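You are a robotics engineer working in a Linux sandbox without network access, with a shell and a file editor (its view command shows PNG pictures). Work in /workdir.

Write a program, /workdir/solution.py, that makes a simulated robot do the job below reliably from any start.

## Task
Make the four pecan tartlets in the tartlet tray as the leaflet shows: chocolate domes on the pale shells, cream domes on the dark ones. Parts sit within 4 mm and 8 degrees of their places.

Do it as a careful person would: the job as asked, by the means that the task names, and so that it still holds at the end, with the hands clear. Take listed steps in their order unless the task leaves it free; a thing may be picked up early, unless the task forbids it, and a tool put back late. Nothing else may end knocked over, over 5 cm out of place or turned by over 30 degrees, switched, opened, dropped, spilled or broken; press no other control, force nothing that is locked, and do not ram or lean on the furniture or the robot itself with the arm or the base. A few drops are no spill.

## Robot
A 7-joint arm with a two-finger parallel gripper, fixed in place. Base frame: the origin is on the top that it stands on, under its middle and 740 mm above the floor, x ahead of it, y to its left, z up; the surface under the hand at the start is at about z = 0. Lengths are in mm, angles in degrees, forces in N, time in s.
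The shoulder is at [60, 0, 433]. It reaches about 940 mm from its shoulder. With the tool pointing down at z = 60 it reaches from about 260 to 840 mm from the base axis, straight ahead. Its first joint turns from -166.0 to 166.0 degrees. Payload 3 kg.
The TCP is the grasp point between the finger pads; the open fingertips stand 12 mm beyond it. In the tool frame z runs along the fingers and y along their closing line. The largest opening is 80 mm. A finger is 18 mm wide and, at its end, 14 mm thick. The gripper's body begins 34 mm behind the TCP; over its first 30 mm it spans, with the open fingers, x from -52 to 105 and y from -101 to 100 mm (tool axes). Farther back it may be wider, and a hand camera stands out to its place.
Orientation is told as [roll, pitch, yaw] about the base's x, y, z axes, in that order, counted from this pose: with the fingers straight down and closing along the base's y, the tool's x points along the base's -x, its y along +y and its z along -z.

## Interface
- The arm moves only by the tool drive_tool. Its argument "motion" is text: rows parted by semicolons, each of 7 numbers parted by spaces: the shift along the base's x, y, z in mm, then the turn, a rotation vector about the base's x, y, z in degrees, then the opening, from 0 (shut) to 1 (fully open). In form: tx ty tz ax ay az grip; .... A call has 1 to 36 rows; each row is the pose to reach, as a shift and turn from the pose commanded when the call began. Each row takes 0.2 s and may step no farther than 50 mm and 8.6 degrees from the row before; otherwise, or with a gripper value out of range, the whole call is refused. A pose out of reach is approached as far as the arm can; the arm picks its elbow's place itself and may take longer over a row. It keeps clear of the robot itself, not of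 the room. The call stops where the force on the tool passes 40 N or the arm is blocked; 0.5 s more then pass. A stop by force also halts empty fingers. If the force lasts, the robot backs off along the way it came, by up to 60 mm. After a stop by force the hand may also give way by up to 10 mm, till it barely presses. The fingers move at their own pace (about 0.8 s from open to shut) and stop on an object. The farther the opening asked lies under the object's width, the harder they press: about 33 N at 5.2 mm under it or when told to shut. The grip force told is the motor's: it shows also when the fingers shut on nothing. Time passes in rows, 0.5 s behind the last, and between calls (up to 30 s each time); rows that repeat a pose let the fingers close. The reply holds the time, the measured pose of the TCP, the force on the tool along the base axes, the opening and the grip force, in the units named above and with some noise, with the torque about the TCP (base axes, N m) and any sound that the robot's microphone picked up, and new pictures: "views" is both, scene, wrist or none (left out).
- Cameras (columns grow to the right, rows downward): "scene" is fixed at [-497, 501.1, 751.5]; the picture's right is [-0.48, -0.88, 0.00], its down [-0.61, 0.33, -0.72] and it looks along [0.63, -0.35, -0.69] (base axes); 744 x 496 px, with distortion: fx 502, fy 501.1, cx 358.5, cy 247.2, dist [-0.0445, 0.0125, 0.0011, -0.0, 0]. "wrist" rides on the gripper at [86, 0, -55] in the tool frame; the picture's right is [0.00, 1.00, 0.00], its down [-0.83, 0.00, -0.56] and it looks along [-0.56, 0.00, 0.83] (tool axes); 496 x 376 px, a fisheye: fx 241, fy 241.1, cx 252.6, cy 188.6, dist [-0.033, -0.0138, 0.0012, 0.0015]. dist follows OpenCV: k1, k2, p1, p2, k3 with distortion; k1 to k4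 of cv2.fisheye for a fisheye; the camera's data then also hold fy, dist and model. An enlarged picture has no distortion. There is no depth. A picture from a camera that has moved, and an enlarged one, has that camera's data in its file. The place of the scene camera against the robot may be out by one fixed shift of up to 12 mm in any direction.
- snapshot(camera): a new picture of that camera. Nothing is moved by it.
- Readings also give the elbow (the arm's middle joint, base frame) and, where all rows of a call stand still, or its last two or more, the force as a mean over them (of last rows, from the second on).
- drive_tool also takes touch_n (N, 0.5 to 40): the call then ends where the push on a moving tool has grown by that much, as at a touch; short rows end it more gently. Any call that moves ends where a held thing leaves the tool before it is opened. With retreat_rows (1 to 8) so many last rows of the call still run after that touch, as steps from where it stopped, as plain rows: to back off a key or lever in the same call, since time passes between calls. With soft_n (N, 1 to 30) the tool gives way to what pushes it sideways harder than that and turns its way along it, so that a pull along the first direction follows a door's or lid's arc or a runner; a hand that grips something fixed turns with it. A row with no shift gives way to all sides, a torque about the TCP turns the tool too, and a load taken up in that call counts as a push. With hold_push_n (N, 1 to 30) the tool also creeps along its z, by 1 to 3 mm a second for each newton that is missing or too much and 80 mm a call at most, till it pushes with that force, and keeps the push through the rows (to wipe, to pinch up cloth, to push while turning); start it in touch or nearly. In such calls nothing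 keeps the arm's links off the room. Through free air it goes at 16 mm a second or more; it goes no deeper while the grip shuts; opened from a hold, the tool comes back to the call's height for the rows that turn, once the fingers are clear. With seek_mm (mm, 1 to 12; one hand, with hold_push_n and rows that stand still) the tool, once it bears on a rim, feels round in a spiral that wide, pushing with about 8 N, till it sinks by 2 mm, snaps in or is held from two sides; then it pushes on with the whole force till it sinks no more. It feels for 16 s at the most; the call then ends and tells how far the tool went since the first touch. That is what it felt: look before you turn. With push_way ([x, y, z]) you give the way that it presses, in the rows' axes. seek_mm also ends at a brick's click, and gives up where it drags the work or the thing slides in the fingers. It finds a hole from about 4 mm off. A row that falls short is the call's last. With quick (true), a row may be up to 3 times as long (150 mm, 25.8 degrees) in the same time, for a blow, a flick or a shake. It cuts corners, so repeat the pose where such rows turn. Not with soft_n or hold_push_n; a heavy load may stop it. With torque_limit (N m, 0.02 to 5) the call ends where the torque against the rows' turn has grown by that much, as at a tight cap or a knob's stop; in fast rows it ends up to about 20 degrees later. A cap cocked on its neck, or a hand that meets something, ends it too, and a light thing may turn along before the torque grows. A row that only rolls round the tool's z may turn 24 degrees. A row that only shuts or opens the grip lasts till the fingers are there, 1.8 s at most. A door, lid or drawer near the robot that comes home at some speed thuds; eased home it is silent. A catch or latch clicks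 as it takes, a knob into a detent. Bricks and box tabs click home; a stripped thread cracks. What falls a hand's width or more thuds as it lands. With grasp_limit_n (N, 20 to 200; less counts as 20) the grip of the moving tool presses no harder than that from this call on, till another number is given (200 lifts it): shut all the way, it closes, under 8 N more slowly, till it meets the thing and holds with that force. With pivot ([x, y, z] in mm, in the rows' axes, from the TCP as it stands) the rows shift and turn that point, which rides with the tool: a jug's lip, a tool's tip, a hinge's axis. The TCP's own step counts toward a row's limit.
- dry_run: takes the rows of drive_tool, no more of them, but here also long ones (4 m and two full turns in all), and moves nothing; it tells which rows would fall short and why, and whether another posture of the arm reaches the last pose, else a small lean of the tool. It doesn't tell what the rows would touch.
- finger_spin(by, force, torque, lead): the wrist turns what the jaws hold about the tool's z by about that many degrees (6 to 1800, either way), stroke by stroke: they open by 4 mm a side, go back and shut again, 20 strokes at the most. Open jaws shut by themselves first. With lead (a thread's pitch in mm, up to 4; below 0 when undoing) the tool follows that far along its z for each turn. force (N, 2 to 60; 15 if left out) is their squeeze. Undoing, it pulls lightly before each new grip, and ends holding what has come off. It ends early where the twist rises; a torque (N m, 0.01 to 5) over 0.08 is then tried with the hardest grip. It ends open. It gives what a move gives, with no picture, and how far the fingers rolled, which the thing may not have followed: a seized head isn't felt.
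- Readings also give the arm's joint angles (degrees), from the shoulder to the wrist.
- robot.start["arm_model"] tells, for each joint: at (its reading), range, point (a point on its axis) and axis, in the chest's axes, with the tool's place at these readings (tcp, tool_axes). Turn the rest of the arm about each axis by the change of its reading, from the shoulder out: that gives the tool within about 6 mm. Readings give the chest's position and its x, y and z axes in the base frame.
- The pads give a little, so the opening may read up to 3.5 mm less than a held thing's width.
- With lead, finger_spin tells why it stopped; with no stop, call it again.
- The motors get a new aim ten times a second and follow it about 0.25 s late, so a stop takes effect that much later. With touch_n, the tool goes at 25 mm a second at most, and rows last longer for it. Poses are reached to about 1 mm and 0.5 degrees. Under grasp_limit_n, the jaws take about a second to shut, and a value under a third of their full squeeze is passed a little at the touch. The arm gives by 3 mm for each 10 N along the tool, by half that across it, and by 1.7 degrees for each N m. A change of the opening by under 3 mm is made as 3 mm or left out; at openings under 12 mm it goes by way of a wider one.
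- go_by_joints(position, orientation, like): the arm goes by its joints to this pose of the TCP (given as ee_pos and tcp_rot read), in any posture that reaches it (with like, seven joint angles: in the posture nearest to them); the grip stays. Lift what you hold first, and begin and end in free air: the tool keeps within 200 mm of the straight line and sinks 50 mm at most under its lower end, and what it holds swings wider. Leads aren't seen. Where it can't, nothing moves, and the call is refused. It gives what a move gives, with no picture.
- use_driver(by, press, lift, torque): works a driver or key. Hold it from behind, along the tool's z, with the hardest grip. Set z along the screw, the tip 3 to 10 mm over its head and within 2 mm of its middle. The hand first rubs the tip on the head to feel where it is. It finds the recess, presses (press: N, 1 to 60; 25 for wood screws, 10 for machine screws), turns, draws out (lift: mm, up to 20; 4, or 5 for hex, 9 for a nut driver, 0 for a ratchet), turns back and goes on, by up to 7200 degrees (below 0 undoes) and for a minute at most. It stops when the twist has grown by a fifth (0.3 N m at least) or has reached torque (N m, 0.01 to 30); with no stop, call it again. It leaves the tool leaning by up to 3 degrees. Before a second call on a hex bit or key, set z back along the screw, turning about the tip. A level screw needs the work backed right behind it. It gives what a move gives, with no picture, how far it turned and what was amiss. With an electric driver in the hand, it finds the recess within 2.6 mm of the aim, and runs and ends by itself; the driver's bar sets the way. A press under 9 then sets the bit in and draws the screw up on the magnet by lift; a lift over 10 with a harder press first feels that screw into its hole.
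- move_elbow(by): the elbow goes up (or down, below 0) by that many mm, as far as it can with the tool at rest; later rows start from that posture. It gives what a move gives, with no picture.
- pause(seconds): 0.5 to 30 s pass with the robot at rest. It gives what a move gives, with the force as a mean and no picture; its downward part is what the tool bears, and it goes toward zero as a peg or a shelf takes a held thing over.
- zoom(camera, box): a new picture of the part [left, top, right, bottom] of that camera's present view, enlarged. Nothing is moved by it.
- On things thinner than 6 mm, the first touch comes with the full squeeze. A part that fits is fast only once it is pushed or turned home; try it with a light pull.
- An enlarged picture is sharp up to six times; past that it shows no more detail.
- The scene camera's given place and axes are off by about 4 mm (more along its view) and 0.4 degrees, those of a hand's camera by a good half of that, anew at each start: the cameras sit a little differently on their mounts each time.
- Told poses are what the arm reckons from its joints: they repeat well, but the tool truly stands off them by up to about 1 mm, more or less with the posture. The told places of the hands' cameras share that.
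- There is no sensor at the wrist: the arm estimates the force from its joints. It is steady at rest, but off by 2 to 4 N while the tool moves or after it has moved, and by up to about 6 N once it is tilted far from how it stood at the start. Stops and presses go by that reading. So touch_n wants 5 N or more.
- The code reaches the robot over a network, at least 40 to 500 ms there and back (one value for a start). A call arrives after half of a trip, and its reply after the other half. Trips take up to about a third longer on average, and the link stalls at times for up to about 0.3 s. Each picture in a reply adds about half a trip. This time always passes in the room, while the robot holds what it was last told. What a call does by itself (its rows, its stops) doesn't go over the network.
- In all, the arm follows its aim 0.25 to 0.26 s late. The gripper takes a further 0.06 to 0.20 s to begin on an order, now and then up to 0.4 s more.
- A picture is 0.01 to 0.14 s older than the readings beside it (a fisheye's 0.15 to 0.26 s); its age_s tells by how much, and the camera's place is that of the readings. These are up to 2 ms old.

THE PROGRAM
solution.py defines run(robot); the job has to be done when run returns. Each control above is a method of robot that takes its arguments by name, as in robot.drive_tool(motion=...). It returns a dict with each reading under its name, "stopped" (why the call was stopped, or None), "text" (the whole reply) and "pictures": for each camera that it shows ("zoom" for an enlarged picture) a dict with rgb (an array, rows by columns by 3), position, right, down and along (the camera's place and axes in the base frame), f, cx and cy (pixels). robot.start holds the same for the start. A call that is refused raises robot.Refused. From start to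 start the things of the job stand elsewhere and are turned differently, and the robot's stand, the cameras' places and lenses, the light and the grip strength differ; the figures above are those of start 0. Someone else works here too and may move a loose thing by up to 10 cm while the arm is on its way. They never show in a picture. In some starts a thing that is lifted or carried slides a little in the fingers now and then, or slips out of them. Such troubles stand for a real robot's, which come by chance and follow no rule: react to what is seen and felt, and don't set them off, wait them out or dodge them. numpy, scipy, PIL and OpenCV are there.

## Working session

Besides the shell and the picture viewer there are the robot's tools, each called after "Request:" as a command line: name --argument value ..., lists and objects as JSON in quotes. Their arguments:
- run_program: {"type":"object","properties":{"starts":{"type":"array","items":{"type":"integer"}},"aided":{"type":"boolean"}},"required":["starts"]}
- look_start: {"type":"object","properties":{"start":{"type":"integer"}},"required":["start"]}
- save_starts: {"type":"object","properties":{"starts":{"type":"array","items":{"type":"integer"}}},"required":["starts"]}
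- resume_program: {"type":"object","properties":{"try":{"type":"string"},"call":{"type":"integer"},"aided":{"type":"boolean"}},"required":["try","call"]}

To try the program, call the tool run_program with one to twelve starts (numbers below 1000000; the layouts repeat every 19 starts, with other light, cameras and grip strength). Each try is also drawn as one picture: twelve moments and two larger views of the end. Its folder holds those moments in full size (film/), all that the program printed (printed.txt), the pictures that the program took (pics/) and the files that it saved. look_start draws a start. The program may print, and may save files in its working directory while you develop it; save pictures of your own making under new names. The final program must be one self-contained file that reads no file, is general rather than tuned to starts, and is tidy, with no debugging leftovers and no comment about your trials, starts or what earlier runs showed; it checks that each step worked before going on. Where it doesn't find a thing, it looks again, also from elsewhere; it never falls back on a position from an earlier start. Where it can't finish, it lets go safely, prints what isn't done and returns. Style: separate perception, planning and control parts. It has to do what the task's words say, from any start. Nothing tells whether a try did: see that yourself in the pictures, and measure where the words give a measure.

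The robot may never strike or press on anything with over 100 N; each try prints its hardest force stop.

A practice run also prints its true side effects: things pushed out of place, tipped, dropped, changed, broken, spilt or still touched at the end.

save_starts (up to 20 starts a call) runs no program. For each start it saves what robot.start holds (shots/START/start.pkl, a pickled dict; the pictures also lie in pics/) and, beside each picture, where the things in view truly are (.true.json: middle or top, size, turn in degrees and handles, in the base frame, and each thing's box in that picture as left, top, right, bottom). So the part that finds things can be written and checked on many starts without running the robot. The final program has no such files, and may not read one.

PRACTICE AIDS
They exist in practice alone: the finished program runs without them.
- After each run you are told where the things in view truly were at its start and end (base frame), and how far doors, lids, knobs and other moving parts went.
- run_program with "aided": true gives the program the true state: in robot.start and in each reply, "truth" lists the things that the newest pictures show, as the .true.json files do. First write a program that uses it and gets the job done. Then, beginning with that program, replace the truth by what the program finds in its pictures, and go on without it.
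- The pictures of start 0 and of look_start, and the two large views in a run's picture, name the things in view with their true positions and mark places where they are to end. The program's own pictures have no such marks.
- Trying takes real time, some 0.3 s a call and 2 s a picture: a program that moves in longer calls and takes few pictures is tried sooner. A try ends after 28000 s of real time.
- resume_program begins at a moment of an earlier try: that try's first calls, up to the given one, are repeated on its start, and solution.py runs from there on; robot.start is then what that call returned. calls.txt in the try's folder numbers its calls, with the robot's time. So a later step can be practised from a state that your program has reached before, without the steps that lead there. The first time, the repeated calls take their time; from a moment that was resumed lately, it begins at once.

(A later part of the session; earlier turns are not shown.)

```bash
            if r.get('truth'): s.truth=r['truth']
            s.clock=r.get('clock',s.clock)
            if r['stopped']: say('STOP',k,r['stopped'][:75],r.get('ee_pos'),r.get('wrist_force'),r.get('grip_force'))
            extra=[l for l in r['text'].split('\n') if any(w in l for w in('sound','out of reach','heard','thud','crack'))]
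            if extra: say('TEXT',' | '.join(extra)[:260])
            if k=='go_by_joints' and np.abs(np.subtract(r['joint angles'],kw['like']))[[1,3,4,5,6]].max()>14: say('LIKE',np.round(kw['like']),r['joint angles'])
            LOG.append(dict(t='call',n=s.n,k=k,kw=kw,r={a:b for a,b in r.items() if a not in('pictures','truth')}))
            return r
        return g
_view0=Eyes._view
def _view(self,picture,point):
    v=_view0(self,picture,point);r=STATE['r'];v.n=r.n;v.truth=r.truth;J=STATE['job'];L=J.mover.load
    LOG.append(dict(t='view',n=r.n,pic={k:x for k,x in picture.items() if k!='rgb'},mount=_P(self.mount),tool=_P(self.tool(v)),width=self.arm.width,point=point,truth=r.truth,joints=self.arm.joints,table=J.scout.table,
        tray=_P(J.world.tray),leaflet=_P(J.world.leaflet),layers=dict(J.world.layers),loose=[(p.kind.name,_P(p.pose)) for p in J.world.loose],load=L and (L.part.kind.name,_P(L.pose)),
        stack=[f.name for f in traceback.extract_stack()[-6:-1]]))
    return v
Eyes._view=_view
_fit0=fit_part
def fit_part(views,shape,guess,*a,**kw):
    f=_fit0(views,shape,guess,*a,**kw);st=[x.name for x in traceback.extract_stack()];who=st[-3] if st[-2]=='fit' else st[-2]
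    kind=[k for k in KINDS if k.shape.points is shape.points][0]
    mid=f.pose.apply(shape.height/2*UP);T=[t for t in views[-1].truth or [] if _NAMES.get(t['name']) is kind]
    t=min(T,key=lambda t:np.linalg.norm(t['centre']-mid),default=None)
    if t and np.linalg.norm(t['centre']-mid)>25: t=None
    W=STATE['job'].world;x=()
    if who=='inspect':
        w=W.well_at(mid) or (0,0);x=('off',W.tray.local(mid)-[*w,kind.seat+shape.height/2],'yaw %.1f'%((f.pose.yaw-W.tray.yaw+90)%180-90) if not shape.round else '',kind.name,w)
    say(who,len(views),'sup %.2f/%.2f'%(f.support,f.latest),'at',f.pose.p,'tilt %.1f'%f.pose.tilt,'d %.1f/%.1f'%(guess.distance(f.pose),guess.angle(f.pose)),*(('err',mid-t['centre'],'T',t.get('tilt'),'dyaw %.1f'%((f.pose.yaw-t['yaw']+90)%180-90) if not shape.round else '') if t else ()),*x,'F%.1f'%STATE['job'].arm.squeeze if who=='watch_load' else '')
    LOG.append(dict(t='fit',who=who,views=[v.n for v in views],guess=_P(guess),pose=_P(f.pose),support=f.support,latest=f.latest,truth=t,kind=[kind.name],edge=shape.edge,args=(a,kw)))
    return f
_fp0=fit_pose
def fit_pose(views,shape,guess,*a,**kw):
    f=_fp0(views,shape,guess,*a,**kw)
    if shape is TRAY and traceback.extract_stack()[-2].name=='check_tray': say('tray sup %.2f share %.2f'%(f.support,f.share),f.pose.p,'%.1f'%f.pose.yaw)
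    return f
def _after(cls,name,fn):
    f0=getattr(cls,name)
    def f(self,*a,**kw):
        r=f0(self,*a,**kw);fn(self,r,*a);return r
    f.__name__=name;setattr(cls,name,f)
def _g(s,r,w):
    o=[];
    for e in LOG[::-1]:
        if e['t']!='call' or e['k']!='drive_tool' or e['kw']['motion'].count(';')!=1: break
        ask=float(e['kw']['motion'].split()[-1])*80
        if ask<w: o.append('%.1f>%.1f/%.1f'%(ask,e['r']['gripper_width'],e['r']['grip_force']))
    say('GRIP',r,*o[::-1])
_after(Arm,'grip_lightly',_g);_after(Arm,'grip_firmly',_g)
_after(Planner,'grasps',lambda s,r,q,part,*a: say('== grasps',part.kind.name,np.round(part.pose.p),len(r),*((np.int32(r[0].joints),'lean %.0f'%angle_between(r[0].hold.R[:,2],-UP),'w',r[0].width,'cost %.1f'%r[0].cost) if r else ())))
_after(Planner,'seatings',lambda s,r,q,seat,*a: traceback.extract_stack()[-3].name=='carry' and say('seatings',seat.p,len(r),*((np.int32(r[0].joints),'cost %.1f'%r[0].cost) if r else ())))
_after(Planner,'route',lambda s,r,a,b,*x: r is None and say('NO ROUTE',np.round(a),np.round(b)))
_after(Scout,'first_survey',lambda s,r: say('SURVEY tray',s.world.tray.p,'%.1f'%s.world.tray.yaw,'mount',s.eyes.mount.p,'loose',len(s.world.loose)))
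_print=print
def print(*a): say('PRINT',*a)
def run(robot):
    t0=time.time();r=STATE['r']=_R(robot);job=STATE['job']=Job(r)
    try: job.work()
    except Exception: _print(traceback.format_exc()[-900:])
    finally:
        open('log.txt','w').write('\n'.join(LINES)+'\n');pickle.dump(LOG,open('log.pkl','wb'))
        _print('calls',r.n,'real %.0f cpu %.0f'%(time.time()-t0,time.process_time()),'layers',list(job.world.layers.values()),'troubles',sum('PRINT' in l for l in LINES))
E
python - <<'E'
p='/workdir/dev/lib.py';s=open(p).read()
s=s.replace("(w.columns(e['point']) if","(w.low_things(e['point'],2) if")
open(p,'w').write(s)
E
cat > /tmp/d8.py <<'E'
exec(open('/workdir/dev/lib.py').read())
R=Run('015');K={k.name:k for k in KINDS};ims=[]
N=[n for n,e in R.V.items() if 'check_seat' in e['stack']]
for a,b in zip(N[::2],N[1::2]):
    w=R.world(b);part=w.loose[-1];views=[R.view(a),R.view(b)];views[1].play/=5
    st=w.stack_at(part.middle);sh=shape_against(part.kind,st[-1].kind.colour if st else TRAY_COLOUR)
    part.pose=upright([*part.pose.p[:2],part.kind.seat],part.pose.yaw)
    t0=time.time();f=fit_part(views,sh,part.pose,3,6);g=fit_part(views[1:],sh,part.pose,3,6)
    t=min((t for t in views[1].e['truth'] if NAMES.get(t['name']) is part.kind),key=lambda t:np.linalg.norm(t['centre']-part.middle))
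    print(b,part.kind.name[:5],*['%.2f/%.2f %s tilt %.1f |'%(x.support,x.latest,x.pose.apply(sh.height/2*UP)-t['centre'],x.pose.tilt) for x in (f,g)],t['tilt'],'%.1fs'%(time.time()-t0))
    if len(ims)<20 and b not in(114,144,175,266): ims+=[overlay(v,sh,f.pose,size=300) for v in views]
sheet(ims,5)
E
python /tmp/d8.py
```

```text
84 dark  0.88/0.88 [-0.4 -1.3  0.7] tilt 0.7 | 0.95/0.95 [-0.7 -1.6  1.7] tilt 0.5 | 0 0.1s
114 pale  0.99/0.98 [1.2 0.  1.4] tilt 1.2 | 1.00/1.00 [1.3 0.1 1.7] tilt 0.1 | 0 0.1s
144 pale  0.99/1.00 [ 0.3 -0.1  1.2] tilt 0.7 | 1.00/1.00 [ 0.4 -0.2  2. ] tilt 1.0 | 0 0.1s
175 dark  0.74/0.55 [ 1.4 -0.  -0.8] tilt 4.1 | 0.86/0.86 [ 2.8  0.5 -0.5] tilt 23.4 | 0 0.7s
205 filli 0.91/1.00 [-0.3 -1.6  2.2] tilt 2.4 | 1.00/1.00 [-0.5 -1.7  2. ] tilt 0.3 | 0 0.1s
237 filli 1.00/1.00 [ 0.9 -0.4  2. ] tilt 0.5 | 1.00/1.00 [ 0.9 -0.5  1.9] tilt 1.4 | 0 0.1s
266 filli 1.00/1.00 [-0.1 -0.4  1.7] tilt 0.7 | 1.00/1.00 [-0.1 -0.5  1.8] tilt 1.7 | 0 0.1s
298 filli 0.98/1.00 [-0.1  0.1  2.1] tilt 21.6 | 1.00/1.00 [-0.2  0.5 -1.7] tilt 15.6 | 22 0.6s
329 cream 0.88/1.00 [ 0.2 -1.3  2.3] tilt 2.2 | 1.00/1.00 [ 0.2 -1.4  1.9] tilt 0.3 | 0 0.1s
359 choco 0.85/1.00 [0.3 0.3 3.6] tilt 11.8 | 1.00/1.00 [ 0.7 -0.1  3.5] tilt 0.7 | 0 0.1s
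389 choco 0.78/1.00 [ 0.5 -0.7  5. ] tilt 6.7 | 1.00/1.00 [ 1.  -0.8  3.1] tilt 0.5 | 0 0.5s
460 cream 0.89/0.99 [ 1.2 -0.2  0.9] tilt 3.4 | 0.98/0.98 [ 1.3 -0.2  0.8] tilt 1.6 | 5 0.5s
522 pecan 0.97/0.95 [ 0.4 -1.3  0.8] tilt 0.1 | 0.94/0.94 [ 0.5 -1.4  0.2] tilt 0.5 | 0 0.1s
555 pecan 0.89/0.80 [62.1 73.2  1.2] tilt 0.3 | 0.81/0.81 [62.1 73.2  1. ] tilt 0.5 | 0 0.1s
```

View /tmp/a.png

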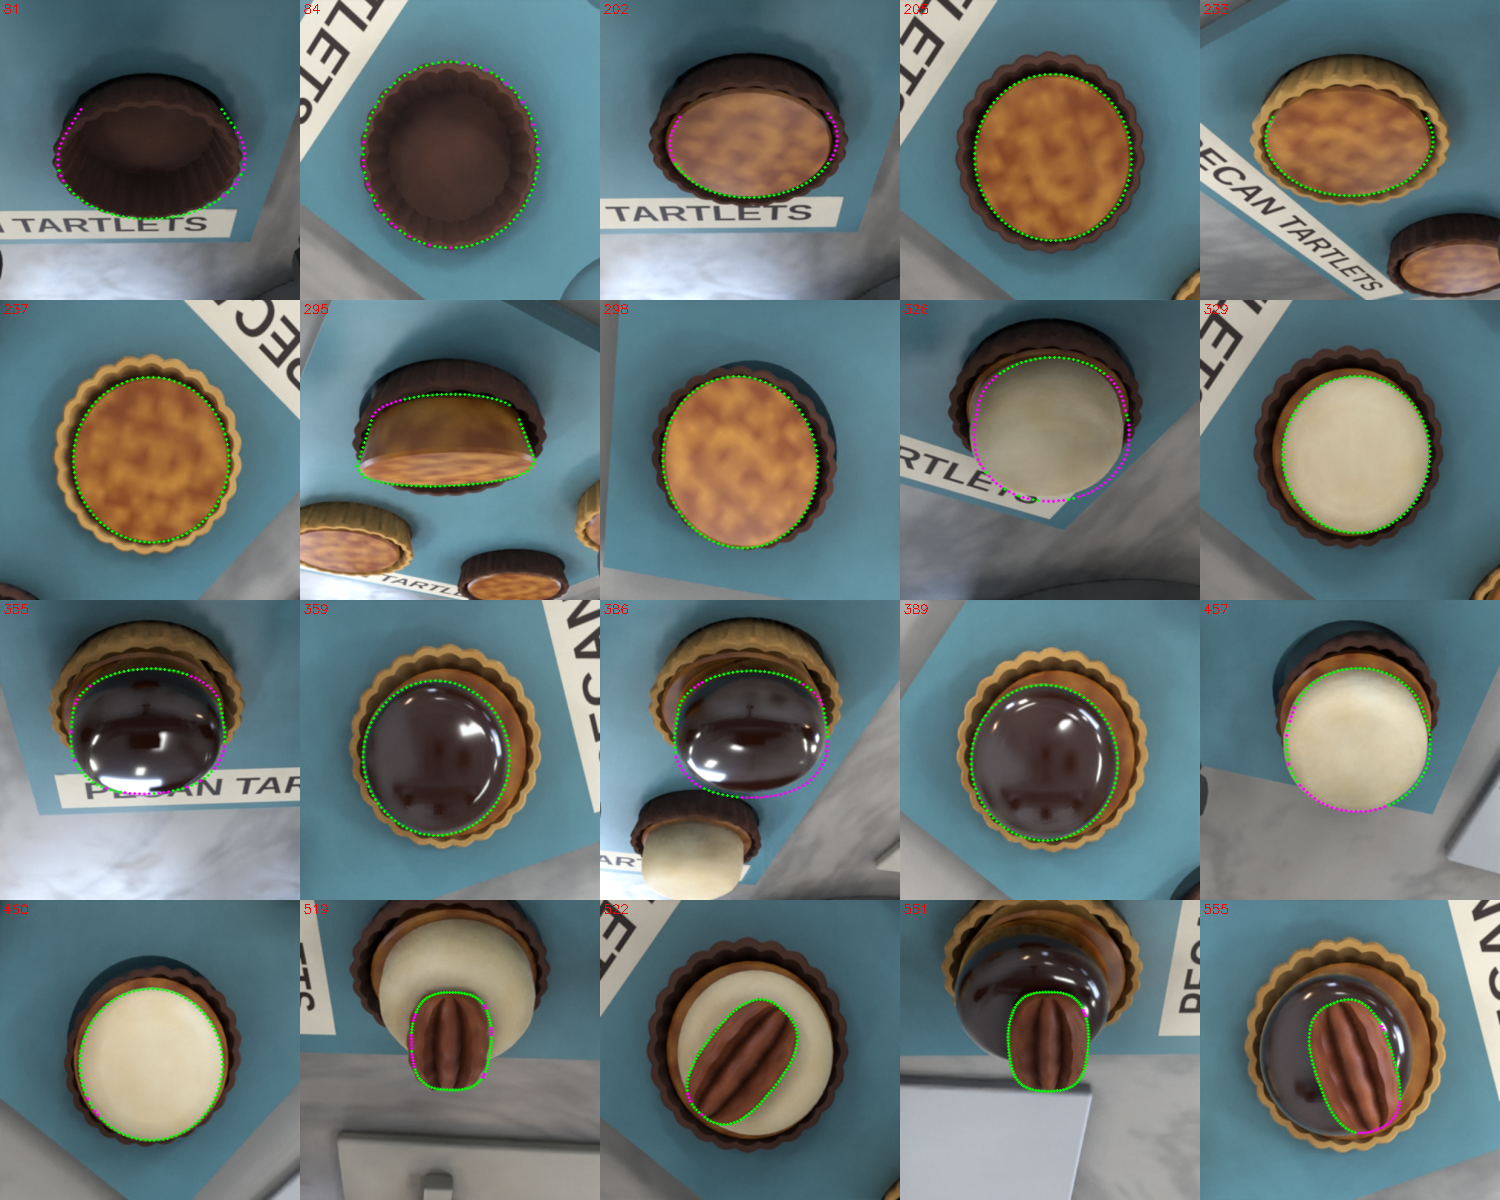

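```bash
cd /workdir; ls; ls dev; wc -l dev/p*.py dev/wrap.py; cat dev/build.sh
```

```text
__pycache__
dev
pics
runs
shots
solution.py
start0
view
base.py
build.sh
cam.py
kin0.py
kinpart.py
lib.py
mont.py
p0_head.py
p1_see.py
p2_plan.py
p3_job.py
plate.py
shapefit.py
sheet.py
t.py
t_survey.py
tr.py
wrap.py
x_grip.py
x_grip2.py
x_grip3.py
x_grip4.py
  305 dev/p0_head.py
  314 dev/p1_see.py
  386 dev/p2_plan.py
  512 dev/p3_job.py
   20 dev/plate.py
   79 dev/wrap.py
 1616 total
#!/bin/bash
cd /workdir
if [ "$1" = final ]; then cat dev/p[0-3]_*.py > solution.py; else cat dev/p[0-3]_*.py dev/wrap.py $1 > solution.py; fi
python -m py_compile solution.py
```

```bash
cd /workdir; cat dev/p0_head.py
```

```text
"""Assemble four pecan tartlets in the tartlet tray, in the order of the leaflet.

Lengths are in mm, angles in degrees and forces in N, in the robot's base frame.
The parts of this file: models of the things, perception, planning, control, and the job.
"""
import copy
import itertools
from dataclasses import dataclass

import cv2
import numpy as np
from scipy import ndimage
from scipy.linalg import block_diag
from scipy.spatial.transform import Rotation

# ----------------------------------------------------------------------------------------------
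# Geometry and models of the things
# ----------------------------------------------------------------------------------------------

UP = np.array([0.0, 0.0, 1.0])
TOOL_DOWN = np.diag([-1.0, 1.0, -1.0])


def unit(vectors):
    return vectors / np.maximum(np.linalg.norm(vectors, axis=-1, keepdims=True), 1e-9)


def turn(axes, angles):
    return Rotation.from_euler(axes, angles, degrees=True).as_matrix()


def angle_between(a, b):
    return np.degrees(np.arccos(np.clip(np.sum(unit(a) * unit(b), axis=-1), -1, 1)))


def circle(count):
    angles = np.arange(count) * 2 * np.pi / count
    return np.stack([np.cos(angles), np.sin(angles), np.zeros(count)], axis=1)


class Pose:
    """A rigid placement: origin p and axes R (as columns)."""

    def __init__(self, p=(0, 0, 0), R=None):
        self.p = np.array(p, float)
        self.R = np.eye(3) if R is None else np.array(R, float)

    def __matmul__(self, other):
        return Pose(self.apply(other.p), self.R @ other.R)

    def apply(self, points):
        return np.asarray(points, float) @ self.R.T + self.p

    def local(self, points):
        return (np.asarray(points, float) - self.p) @ self.R

    def inverse(self):
        return Pose(-self.p @ self.R, self.R.T)

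    def shifted(self, shift):
        return Pose(self.p + shift, self.R)

    def nudged(self, step):
        """The pose after a shift step[:3] and a turn step[3:] about its own origin."""
        return Pose(self.p + step[:3], Rotation.from_rotvec(step[3:], degrees=True).as_matrix() @ self.R)

    def step_to(self, other):
        return np.r_[other.p - self.p, Rotation.from_matrix(other.R @ self.R.T).as_rotvec(degrees=True)]

    def distance(self, other):
        return float(np.linalg.norm(other.p - self.p))

    def angle(self, other):
        return float(np.linalg.norm(self.step_to(other)[3:]))

    @property
    def tilt(self):
        return float(angle_between(self.R[:, 2], UP))

    @property
    def yaw(self):
        return float(np.degrees(np.arctan2(self.R[1, 0], self.R[0, 0])))


def upright(p, yaw=0.0):
    return Pose(p, turn("z", yaw))


class Box:
    """A block between two corners in the frame of a pose."""

    def __init__(self, low, high, pose=None):
        low, high = np.minimum(low, high), np.maximum(low, high)
        self.pose = (pose or Pose()) @ Pose((low + high) / 2)
        self.half = (high - low) / 2

    def distance(self, points):
        beyond = np.abs(self.pose.local(points)) - self.half
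        return np.linalg.norm(np.maximum(beyond, 0), axis=-1) + np.minimum(beyond.max(axis=-1), 0)

    def hides(self, eye, points):
        start = self.pose.local(eye)
        way = self.pose.local(points) - start
        way = np.where(np.abs(way) < 1e-6, 1e-6, way)
        a, b = (-self.half - start) / way, (self.half - start) / way
        enter, leave = np.minimum(a, b).max(axis=-1), np.maximum(a, b).min(axis=-1)
        return (enter < leave) & (enter < 1) & (leave > 0)


class Column:
    """An upright cylinder that stands on the table."""

    def __init__(self, centre, radius, top):
        self.centre, self.radius, self.top = np.array(centre[:2], float), radius, top

    def distance(self, points):
        side = np.linalg.norm(points[..., :2] - self.centre, axis=-1) - self.radius
        above = points[..., 2] - self.top
        return np.hypot(np.maximum(side, 0), np.maximum(above, 0)) + np.minimum(np.maximum(side, above), 0)

    def hides(self, eye, points):
        way = points - eye
        low = np.clip((self.top - eye[2]) / np.minimum(way[..., 2], -1e-6), 0, None)
        nearest = way[..., :2] @ (self.centre - eye[:2]) / np.maximum(np.sum(way[..., :2] ** 2, axis=-1), 1e-6)
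        share = np.clip(nearest, np.minimum(low, 1), 1)[..., None]
        return (low < 1) & (np.linalg.norm(eye[:2] + share * way[..., :2] - self.centre, axis=-1) < self.radius)


class Solid:
    """A convex part whose origin is the middle of its underside.

    It is given by round rings (radius, height) or by blunt ovals (half length, half width, height).
    """

    def __init__(self, rings, edge, bluntness=0.0):
        self.round = len(rings[0]) == 2
        self.radius = max(ring[0] for ring in rings)
        self.half_width = max(ring[-2] for ring in rings)
        self.height = rings[-1][-1]
        self.edge = np.array(edge, float)
        section = np.sign(circle(60)) * np.abs(circle(60)) ** (1 - bluntness)
        self.points = np.vstack([section * [ring[0], ring[-2], 0] + ring[-1] * UP for ring in rings])

    def with_edge(self, edge):
        other = copy.copy(self)
        other.edge = edge
        return other

    def outline(self, eye):
        """Points of the silhouette as seen from the eye, and the direction out of it at each."""
        along = unit(self.points.mean(axis=0) - eye)
        right = unit(np.cross(along, np.eye(3)[np.argmin(np.abs(along))]))
        plane = np.array([right, np.cross(along, right)])
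        rays = self.points - eye
        flat = rays @ plane.T / (rays @ along)[:, None]
        hull = cv2.convexHull(np.float32(flat * 1000), returnPoints=False)[:, 0]
        hull = np.r_[hull, hull[0]]
        length = np.r_[0, np.cumsum(np.linalg.norm(np.diff(flat[hull], axis=0), axis=1))]
        at = np.linspace(0, length[-1], 96, endpoint=False)
        points = np.stack([np.interp(at, length, column) for column in self.points[hull].T], axis=1)
        tangents = np.roll(points, -1, axis=0) - np.roll(points, 1, axis=0)
        out = unit(np.cross(tangents, points - eye))
        out *= np.sign(np.sum(out * (points - self.points.mean(axis=0)), axis=1))[:, None]
        return points, tangents, out, np.tile(self.edge, (len(points), 1))


class Drawing:
    """Flat convex patches, each given by its corners and by how its colour differs from that around it."""

    def __init__(self, patches, spacing):
        rows = []
        for corners, edge in patches:
            corners = np.array(corners, float)
            for a, b in zip(corners, np.roll(corners, -1, axis=0)):
                out = unit(np.cross(b - a, UP))
                out *= np.sign(out @ (a - corners.mean(axis=0)))
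                shares = np.linspace(0, 1, int(np.linalg.norm(b - a) / spacing) + 2)[1:-1]
                rows += [(a + share * (b - a), b - a, out, edge) for share in shares]
        self.samples = [np.array(column, float) for column in zip(*rows)]

    def outline(self, eye):
        return self.samples


def rectangle(left, right, near, far, z=0.0):
    return [(left, near, z), (right, near, z), (right, far, z), (left, far, z)]


# Colours are (log brightness, log red over blue, log green over magenta). An edge is told by weights
# on the colour just inside less the colour just outside.
TRAY_HALF = (90.0, 101.0)
TRAY_TOP = 15.0
TRAY_COLOUR = (-0.55, -0.5, 0.15)
WELLS = ((-45, 56), (45, 56), (-45, -34), (45, -34))


class TrayShape(Drawing):
    """The tray's top: its rim, its wells and its label, which lies along the side at -y."""

    def __init__(self):
        x, y = TRAY_HALF
        super().__init__([(rectangle(-x, x, -y, y, TRAY_TOP), (0, -1.5, 2.0)),
                          (rectangle(-80.4, 80.4, -96.5, -73.7, TRAY_TOP), (0.5, 1.0, -1.0))]
                         + [((*well, TRAY_TOP) + 27.5 * circle(26), (-1.0, 0, 0)) for well in WELLS], spacing=6)

    def outline(self, eye):
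        """Without the stretches of the rim where a side of the tray shows."""
        points, _, out, _ = self.samples
        on_rim = np.any(np.abs(points[:, :2]) > np.array(TRAY_HALF) - 0.1, axis=1)
        clear = ~on_rim | (np.sum(out * (eye - points), axis=1) < 0)
        return [column[clear] for column in self.samples]


@dataclass(frozen=True, eq=False)
class Kind:
    name: str
    shape: Solid
    colour: tuple       # against the table
    grips: tuple        # (turn of the closing line from the part's y, width between the pads)
    tip_height: float   # of the fingertips over the part's underside
    hold_height: float  # of the line where the pads bear
    seat: float         # height of the underside in the finished tartlet
    tip_limit: float    # how far over the seat the fingertips have to stay
    delicate: bool      # breaks or dents in a firm grip


SHELL_RINGS = [(23.3, 0), (28.1, 18), (28.1, 19)]
FILLING_RINGS = [(20.3, 0), (23.8, 13.5), (22.6, 15)]
DOME_RINGS = [(20.4, 0), (21.1, 1), (21.1, 9), (20.7, 11), (20.3, 13), (19, 15), (17.6, 16.5), (13, 18)]
GLOSSY_DOME_RINGS = [(radius - 0.55, height) for radius, height in DOME_RINGS]  # its rim mirrors the backdrop
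PECAN_RINGS = [(13.8, 7.7, 0), (15.7, 9.7, 2), (16.3, 10, 4.5), (14.5, 9.5, 7), (11.3, 5.3, 9), (8.8, 2.4, 10)]

SHELL = dict(grips=((0, 57),), tip_height=10.5, hold_height=18, seat=7.5, tip_limit=9, delicate=True)
DOME = dict(grips=((0, 42),), tip_height=3.5, hold_height=8, seat=26, tip_limit=2)
PALE_SHELL = Kind("pale shell", Solid(SHELL_RINGS, (0, 1.0, 0)), (-0.39, 0.76, 0.10), **SHELL)
DARK_SHELL = Kind("dark shell", Solid(SHELL_RINGS, (-0.4, 1.0, -1.5)), (-1.22, 0.43, -0.09), **SHELL)
FILLING = Kind("filling disc", Solid(FILLING_RINGS, (0, 1.0, 0)), (-0.48, 0.92, 0.06),
               grips=((0, 47.3),), tip_height=10, hold_height=14, seat=11.5, tip_limit=16, delicate=True)
CREAM_DOME = Kind("cream dome", Solid(DOME_RINGS, (0.3, 3.0, 3.0)), (0.17, 0.20, 0.04), **DOME, delicate=True)
CHOCOLATE_DOME = Kind("chocolate dome", Solid(GLOSSY_DOME_RINGS, (-0.8, 0, -2.0)), (-0.96, 0.15, -0.07),
                      **DOME, delicate=False)
PECAN = Kind("pecan half", Solid(PECAN_RINGS, (-0.3, 1.0, -1.5), bluntness=0.25), (-1.0, 0.62, -0.13),
             grips=((0, 20), (90, 33)), tip_height=0.8, hold_height=4, seat=44, tip_limit=0.8, delicate=False)
KINDS = (PALE_SHELL, DARK_SHELL, FILLING, CREAM_DOME, CHOCOLATE_DOME, PECAN)

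# The leaflet's tartlets, from the bottom up, by their wells in the tray's frame; pecans lie along its x.
DARK_TARTLET = (DARK_SHELL, FILLING, CREAM_DOME, PECAN)
PALE_TARTLET = (PALE_SHELL, FILLING, CHOCOLATE_DOME, PECAN)
RECIPE = dict(zip(WELLS, (DARK_TARTLET, PALE_TARTLET, PALE_TARTLET, DARK_TARTLET)))

TRAY = TrayShape()
BOARD_TOP = 6.0
RAIL_TOP = 14.0

# The leaflet's frame lies on its sheet, in the middle of the lower edge, with y up the sheet.
LEAFLET_SLOPE = 60.0
LEAFLET_PANELS = (rectangle(80, 172, 16, 124),
                  [(-93, 42, 0), (7, 24, 0), (46, 108, 0), (-53, 125, 0)],
                  [(-194, 180, 0), (-125, 166, 0), (-103, 226, 0), (-171, 234, 0)])
LEAFLET = Drawing([(panel, (-0.3, -1.0, 1.0)) for panel in LEAFLET_PANELS], spacing=8)

# The open fingers' dark pads, in a plane that faces the hand camera.
PAD_PLANE = Pose((0.6, 0, 1.9), turn("xz", [-56, 90]))
PAD_CORNERS = np.array([(38.8, -11, 0), (49.9, -11, 0), (54.2, 1.5, 0), (46.4, 11.1, 0), (38.3, 11.1, 0),
                        (37.2, 5, 0), (35.7, 0.5, 0), (35.9, -4.5, 0)])
PADS = Drawing([(PAD_CORNERS * [side, 1, 1], (-1.0, 0, 0)) for side in (-1, 1)], spacing=0.8)

# The robot's own stand: plate, pedestal, first link and post.
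ARM_AXIS = np.array([60.0, 0.0, 0.0])
STAND = (Box((-200, -130, 70), (145, 215, 100)), Column((0, 0), 105, 70),
         Column(ARM_AXIS, 64, 480), Column((-160, 172), 32, 1500))


@dataclass(eq=False)
class Part:
    kind: Kind
    pose: Pose
    failures: int = 0

    @property
    def middle(self):
        return self.pose.apply(self.kind.shape.height / 2 * UP)

    def column(self, wider=0.0, lower=0.0):
        top = self.pose.apply(self.kind.shape.points)[:, 2].max()
        return Column(self.middle, self.kind.shape.radius + wider, top - lower)


def leaflet_blocks(pose):
    foot = upright(pose.p, pose.yaw)
    return [Box((-212, 0, -8), (212, 308, 2), pose), Box((-160, 70, 0), (160, 195, 110), foot)]


def azimuth(point):
    return np.degrees(np.arctan2(point[..., 1] - ARM_AXIS[1], point[..., 0] - ARM_AXIS[0]))


def reach(point):
    return np.linalg.norm((point - ARM_AXIS)[..., :2], axis=-1)


def around_arm(radius, angle, z):
    return ARM_AXIS + turn("z", angle) @ [radius, 0, z]
```

```bash
cd /workdir; cat dev/p1_see.py
```

```text
# ----------------------------------------------------------------------------------------------
# Perception
# ----------------------------------------------------------------------------------------------

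def hand_blocks(tool, opening):
    """What the hand hides from its own camera."""
    blocks = [Box((-40, -110, -100), (27, 110, -30), tool)]
    for side in (-1, 1):
        inner = side * (opening / 2 - 1.5)
        blocks.append(Box((-11, inner, -8), (11, inner + side * 19, 13.5), tool))
        blocks.append(Box((-13, inner + side * 3, -40), (13, inner + side * 31, -5), tool))
    return blocks


class View:
    """A picture with its camera. The camera's frame has x to the right, y down and z along the view."""

    def __init__(self, picture, mount, blocks):
        self.told = Pose(picture["position"], np.transpose([picture[key] for key in ("right", "down", "along")]))
        self.camera = self.told @ mount
        self.blocks = list(blocks)
        self.play = 0.004  # how far the view may be off, as a share of the distance
        self.focal = np.array([picture["f"], picture.get("fy", picture["f"])], float)
        self.centre = np.array([picture["cx"], picture["cy"]], float)
        self.fisheye = picture["dist"] if picture.get("model") == "fisheye" else None
        self.size = np.array(picture["rgb"].shape[1::-1])
        red, green, blue = cv2.split(np.log(cv2.GaussianBlur(np.float32(picture["rgb"]), (0, 0), 0.7) + 8))
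        self.colours = cv2.merge([(red + green + blue) / 3, red - blue, green - (red + blue) / 2])

    def _bent(self, angle):
        return 1 + sum(k * angle ** (2 * n + 2) for n, k in enumerate(self.fisheye))

    def project(self, points, camera=None):
        local = (camera or self.camera).local(points)
        if self.fisheye is None:
            scale = 1 / np.maximum(local[..., 2], 1.0)
        else:
            off_axis = np.maximum(np.hypot(local[..., 0], local[..., 1]), 1e-6)
            angle = np.minimum(np.arctan2(off_axis, local[..., 2]), 1.5)
            scale = angle * self._bent(angle) / off_axis
        return local[..., :2] * scale[..., None] * self.focal + self.centre

    def on_plane(self, pixel, z):
        """Where the ray through a pixel meets the level z."""
        flat = (np.asarray(pixel, float) - self.centre) / self.focal
        if self.fisheye is not None:
            angle = bent = np.linalg.norm(flat)
            for _ in range(10):
                angle = bent / self._bent(angle)
            flat = unit(flat) * np.tan(min(angle, 1.5))
        ray = self.camera.R @ np.r_[flat, 1]
        return self.camera.p + ray * (z - self.camera.p[2]) / min(ray[2], -1e-3)

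    def sees(self, points):
        pixels = self.project(points)
        seen = np.all((pixels > 3) & (pixels < self.size - 4), axis=-1)
        seen &= angle_between(points - self.camera.p, self.camera.R[:, 2]) < 56
        for block in self.blocks:
            seen &= ~block.hides(self.camera.p, points)
        return seen

    def sample(self, pixels):
        """Colours at a two-dimensional array of pixel places."""
        return cv2.remap(self.colours, np.float32(pixels), None, cv2.INTER_LINEAR, borderMode=cv2.BORDER_REPLICATE)


class Edges:
    """The picture's edges that lie nearest to the outline of a shape at a pose."""

    STEPS = 24

    def __init__(self, view, shape, pose, span):
        points, tangents, out, weights = shape.outline(pose.local(view.camera.p))
        seen = view.sees(pose.apply(points))
        self.view, self.points, self.share = view, points[seen], seen.mean()
        self.count = int(seen.sum())
        if not self.count:
            return
        pixels = view.project(pose.apply(self.points))
        along = unit(view.project(pose.apply(self.points + 0.1 * unit(tangents[seen]))) - pixels)
        self.normals = along[:, ::-1] * [1, -1]
        outward = view.project(pose.apply(self.points + 0.1 * out[seen])) - pixels
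        self.normals *= np.sign(np.sum(self.normals * outward, axis=1))[:, None]
        self.pixels_per_mm = view.focal[0] / np.linalg.norm(pose.apply(self.points) - view.camera.p, axis=1)
        step = np.maximum(1.4 * span * self.pixels_per_mm / self.STEPS, 0.35)
        ticks = np.arange(-self.STEPS, self.STEPS + 1)
        lines = pixels[:, None] + (ticks * step[:, None])[..., None] * self.normals[:, None]
        profile = np.mean([view.sample(lines + side * (along * step[:, None])[:, None]) for side in (-3, 0, 3)], axis=0)
        fall = -ndimage.gaussian_filter1d(profile, 2.0, axis=1, order=1, mode="nearest") * 5.0
        score = np.einsum("ntc,nc->nt", fall, weights[seen])
        score = np.maximum(score, 0) + 0.25 * np.abs(fall[..., 0])
        best = np.clip(np.argmax(score * np.exp(-0.5 * (ticks / (0.7 * self.STEPS)) ** 2), axis=1), 1, 2 * self.STEPS - 1)
        before, peak, after = (score[np.arange(self.count), best + k] for k in (-1, 0, 1))
        fine = np.clip(0.5 * (before - after) / np.minimum(before - 2 * peak + after, -1e-6), -1, 1)
        self.found = pixels + ((ticks[best] + fine) * step)[:, None] * self.normals
        self.strength = np.clip((peak - 0.03) / 0.12, 0, 1)
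        self.blur = np.maximum(0.25, 0.5 / self.pixels_per_mm)

    def offsets(self, pose):
        """How far, in mm, the found edges lie outside the outline at this pose."""
        pixels = self.view.project(pose.apply(self.points))
        return np.sum((self.found - pixels) * self.normals, axis=1) / self.pixels_per_mm

    def equations(self, pose, bloom, span):
        """The offsets and how they change with the pose and the bloom, weighted so that stray edges count little."""
        offsets = self.offsets(pose)
        slopes = [(self.offsets(pose.nudged(step)) - offsets) / 0.01 for step in 0.01 * np.eye(6)]
        width = np.maximum(0.25 * span, 1.5 * self.blur)
        trust = np.sqrt(self.strength) / (1 + ((offsets - bloom) / width) ** 2) / np.hypot(self.blur, 0.1 * span) / 3
        return (offsets - bloom) * trust, np.stack([*slopes, -np.ones(self.count)], axis=1) * trust[:, None]

    def agreeing(self, pose, bloom):
        return (np.abs(self.offsets(pose) - bloom) < 0.3 + 2 * self.blur) & (self.strength > 0.2)


@dataclass
class Fit:
    pose: Pose
    support: float = 0.0  # share of the visible outline that was found in the pictures
    latest: float = 0.0   # the same for the last view that shows any of it
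    share: float = 0.0    # share of the outline that the best view shows


def fit_pose(views, shape, guess, leeway, spans=(6, 6, 4, 4, 2.5, 2.5, 1.5, 1.5, 1.5)):
    """Fit a shape's outline to the views. Leeway tells how far it may be from the guess (shift and turn).

    Each view may show the thing slightly askew (a shift) and bloomed (all edges too far out).
    """
    pose, flaws = guess, np.zeros((len(views), 4))
    slack = np.ravel([view.camera.distance(guess) * np.array([view.play] * 3 + [0.0015]) for view in views])
    firmness = 1 / np.r_[leeway, slack]
    for span in spans:
        edges = {i: Edges(view, shape, pose.shifted(flaws[i, :3]), span) for i, view in enumerate(views)}
        edges = {i: found for i, found in edges.items() if found.count > 5}
        if not edges:
            return Fit(guess)
        for _ in range(2):
            rows, wanted = [np.diag(firmness)], [-np.r_[guess.step_to(pose), flaws.ravel()] * firmness]
            for i, found in edges.items():
                offsets, slopes = found.equations(pose.shifted(flaws[i, :3]), flaws[i, 3], span)
                rows.append(np.hstack([slopes[:, :6], np.kron(np.eye(len(views))[i], slopes[:, [0, 1, 2, 6]])]))
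                wanted.append(-offsets)
            step = np.linalg.lstsq(np.vstack(rows), np.concatenate(wanted), rcond=None)[0]
            pose, flaws = pose.nudged(step[:6]), flaws + step[6:].reshape(-1, 4)
    agreeing = [found.agreeing(pose.shifted(flaws[i, :3]), flaws[i, 3]) for i, found in edges.items()]
    return Fit(pose, np.concatenate(agreeing).mean(), agreeing[-1].mean(), max(found.share for found in edges.values()))


ON_TABLE = np.array([30, 30, 0.05, 0.02, 0.02, 20])


def fit_part(views, shape, guess, shift, tilt):
    """Fit a part that should lie within about that shift and tilt of the guess, but may have moved a little more."""
    leeway = np.array([shift, shift, shift, tilt, tilt, 0.01 if shape.round else 15])
    best = fit_pose(views, shape, guess, leeway)
    if best.support < 0.8:
        steps = [(*offset, 0, 0, 0) for offset in (*7 * circle(5), -6 * UP)] + [(0, 0, 0, *way) for way in 18 * circle(4)]
        steps += [] if shape.round else [(0, 0, 0, 0, 0, yaw) for yaw in (-45, 45, 90)]
        other = max((fit_pose(views, shape, guess.nudged(np.array(step, float)), leeway) for step in steps),
                    key=lambda fit: fit.support)
        if other.support > best.support + 0.1:
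            return other
    return best


def shape_against(kind, backdrop):
    """A kind's shape with the edges that it has on a backdrop of this colour, which it shades."""
    contrast = np.subtract(kind.colour, backdrop) + [0.5, 0, 0]
    return kind.shape.with_edge(unit(contrast * [0.5, 1, 2]))


def find_mount(views, tools):
    """The camera's true place against its told one, from where the open fingers show in the views."""
    shifts = []
    for view, tool in zip(views, tools):
        pads = tool @ PAD_PLANE
        fit = fit_pose([view], PADS, pads, np.array([3, 3, 3, 0.1, 0.1, 0.1]), spans=(6, 5, 4, 3, 2, 1.5, 1.5))
        if fit.support > 0.6:
            shifts.append((pads.p - fit.pose.p) @ view.told.R)
    return Pose(np.median(shifts, axis=0)) if shifts else Pose()


def table_colour(views):
    """The colour of the table and the boards, which fill the brighter half of the views."""
    colours = np.concatenate([view.colours[20:240:4, 60:-60:4].reshape(-1, 3) for view in views])
    return np.median(colours[colours[:, 0] > np.percentile(colours[:, 0], 60)], axis=0)


def is_teal(colours, table):
    return (colours[..., 1] < table[1] - 0.17) & (colours[..., 2] > table[2] + 0.05)


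class Plan:
    """A view redrawn as seen from straight above, for things at one level."""

    def __init__(self, view, z, centre, half, cell):
        ticks = np.arange(-half, half, cell)
        self.points = np.stack(np.meshgrid(centre[0] + ticks, centre[1] + ticks, [z]), axis=-1)[:, :, 0]
        self.colours = view.sample(view.project(self.points))
        coarse = np.uint8(view.sees(self.points[2::4, 2::4]))
        self.seen = cv2.resize(coarse, self.points.shape[:2], interpolation=cv2.INTER_NEAREST) > 0


def find_leaflet(views, table):
    """The leaflet's pose, from its teal pictures; None if it is not in the views."""
    points, _, out, _ = LEAFLET.samples
    probes = np.concatenate([points[::2] - 7 * out[::2], points[::2] + 7 * out[::2]])
    signs = np.repeat([1.0, -1.0], len(probes) // 2)
    middles = [np.mean(panel, axis=0) for panel in LEAFLET_PANELS[:2]]
    slopes = [turn("xz", [LEAFLET_SLOPE, yaw]) for yaw in range(0, 360, 4)]
    guesses = []
    for view in views:
        mask = cv2.morphologyEx(np.uint8(is_teal(view.colours, table)), cv2.MORPH_CLOSE, np.ones((3, 3)))
        _, _, stats, centres = cv2.connectedComponentsWithStats(mask)
        for index in np.argsort(-stats[1:, cv2.CC_STAT_AREA])[:4] + 1:
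            for middle in middles:
                spot = view.on_plane(centres[index], (slopes[0] @ middle)[2])
                guesses += [Pose(spot - R @ middle, R) for R in slopes]
    if not guesses:
        return None
    places = np.array([guess.apply(probes) for guess in guesses])
    scores = sum((is_teal(view.sample(view.project(places)), table) & view.sees(places)) @ signs for view in views)
    fits = [fit_pose(views, LEAFLET, guesses[index], ON_TABLE, spans=(14, 10, 7, 5, 4))
            for index in np.argsort(-scores)[:3]]
    best = max(fits, key=lambda fit: fit.support)
    return best.pose if best.support > 0.35 else None


def find_tray(views, table):
    """The tray's pose, with the label telling which way round it lies; None if it is not in the views."""
    cell = 4
    plans = [Plan(view, TRAY_TOP, ARM_AXIS, 880, cell) for view in views]
    teal = sum(plan.seen & is_teal(plan.colours, table) for plan in plans)
    mask = np.uint8(teal > 0.5 * sum(plan.seen for plan in plans))
    contours, _ = cv2.findContours(cv2.morphologyEx(mask, cv2.MORPH_OPEN, np.ones((2, 2))),
                                   cv2.RETR_EXTERNAL, cv2.CHAIN_APPROX_SIMPLE)
    if not contours:
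        return None
    centre, _, yaw = cv2.minAreaRect(max(contours, key=lambda contour: cv2.contourArea(cv2.convexHull(contour))))
    middle = np.r_[plans[0].points[0, 0, :2] + np.array(centre) * cell, 0]
    fits = [fit_pose(views, TRAY, upright(middle, yaw + quarter), ON_TABLE, spans=(16, 12, 8, 6, 4, 3))
            for quarter in (0, 90, 180, 270)]
    best = max(fits, key=lambda fit: fit.support)
    return upright([*best.pose.p[:2], 0], best.pose.yaw) if best.support > 0.6 and best.share > 0.6 else None


@dataclass
class Spot:
    """A patch in one view that may be a part."""
    place: np.ndarray
    yaw: float
    misfits: np.ndarray  # for each kind
    weight: float


def find_spots(view, table, centre, half):
    """Patches of a part's size that are warmer or darker than what they lie on."""
    cell = 2
    plan = Plan(view, 15.0, centre, half, cell)
    teal = is_teal(plan.colours, table)
    plain = np.where((plan.seen & ~teal)[..., None], plan.colours - table, 0)
    levels = np.array([60, 200, 200])
    ground = cv2.medianBlur(np.uint8(np.clip(plain[1::3, 1::3] * levels + 128, 0, 255)), 27)
    ground = (cv2.resize(np.float32(ground), plain.shape[:2]) - 128) / levels
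    contrast = plain - ground
    mask = np.uint8((contrast[..., 1] > 0.12 + 0.25 * np.maximum(-contrast[..., 0], 0)) | (contrast[..., 0] < -0.62))
    mask = ndimage.binary_fill_holes(cv2.morphologyEx(mask, cv2.MORPH_CLOSE, np.ones((3, 3))))
    depth = cv2.distanceTransform(np.uint8(mask), cv2.DIST_L2, cv2.DIST_MASK_PRECISE) * cell
    smooth = cv2.GaussianBlur(depth, (0, 0), 2)
    peaks = (smooth == ndimage.maximum_filter(smooth, 21)) & (depth > 6) & (depth < 36) & (ground[..., 0] > -0.45)
    spots, span = [], 28
    for row, column in np.argwhere(peaks[span:-span, span:-span]) + span:
        window = np.s_[row - span:row + span + 1, column - span:column + span + 1]
        offsets = (plan.points[window] - plan.points[row, column])[..., :2]
        away = np.linalg.norm(offsets, axis=-1)
        radius = depth[window][away < 5].max()
        ring = (away > radius + 12) & (away < radius + 19)
        if not plan.seen[window][away < radius + 4].all() or mask[window][ring].mean() > 0.45:
            continue
        colour = np.median(contrast[window][away < 0.75 * radius], axis=0)
        body = offsets[mask[window] & (away < max(radius + 3, 21))]
        long_way = np.linalg.eigh(np.cov(body.T))[1][:, 1]
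        misfits = [np.sum(((colour - kind.colour) / [0.25, 0.07 + 0.1 * kind.colour[1], 0.03]) ** 2)
                   + ((radius - kind.shape.half_width) / 2.2) ** 2 for kind in KINDS]
        place = plan.points[row, column] + np.r_[body.mean(axis=0), 0]
        sight = view.camera.p - place
        if min(misfits) < 25:
            spots.append(Spot(place, np.degrees(np.arctan2(long_way[1], long_way[0])), np.array(misfits),
                              (sight[2] / (sight @ sight)) ** 3))
    return spots


def find_parts(views, table, centre, half):
    """The parts in a square of the table on which the views agree."""
    groups = []
    for spot in sorted((s for view in views for s in find_spots(view, table, centre, half)), key=lambda s: -s.weight):
        group = next((g for g in groups if np.linalg.norm(g[0].place - spot.place) < 22), None)
        if group is None:
            groups.append([spot])
        else:
            group.append(spot)
    parts = []
    for group in groups:
        weights = [spot.weight for spot in group]
        place = np.average([spot.place for spot in group], axis=0, weights=weights)
        misfits = np.average([spot.misfits for spot in group], axis=0, weights=weights)
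        kind = KINDS[np.argmin(misfits)]
        witnesses = sum(view.sees(place + 40 * circle(8)).all() for view in views)
        if 2 * len(group) >= witnesses:
            foot = RAIL_TOP if kind is PECAN else BOARD_TOP / 2
            parts.append(Part(kind, upright([*place[:2], foot], group[0].yaw)))
    return parts
```

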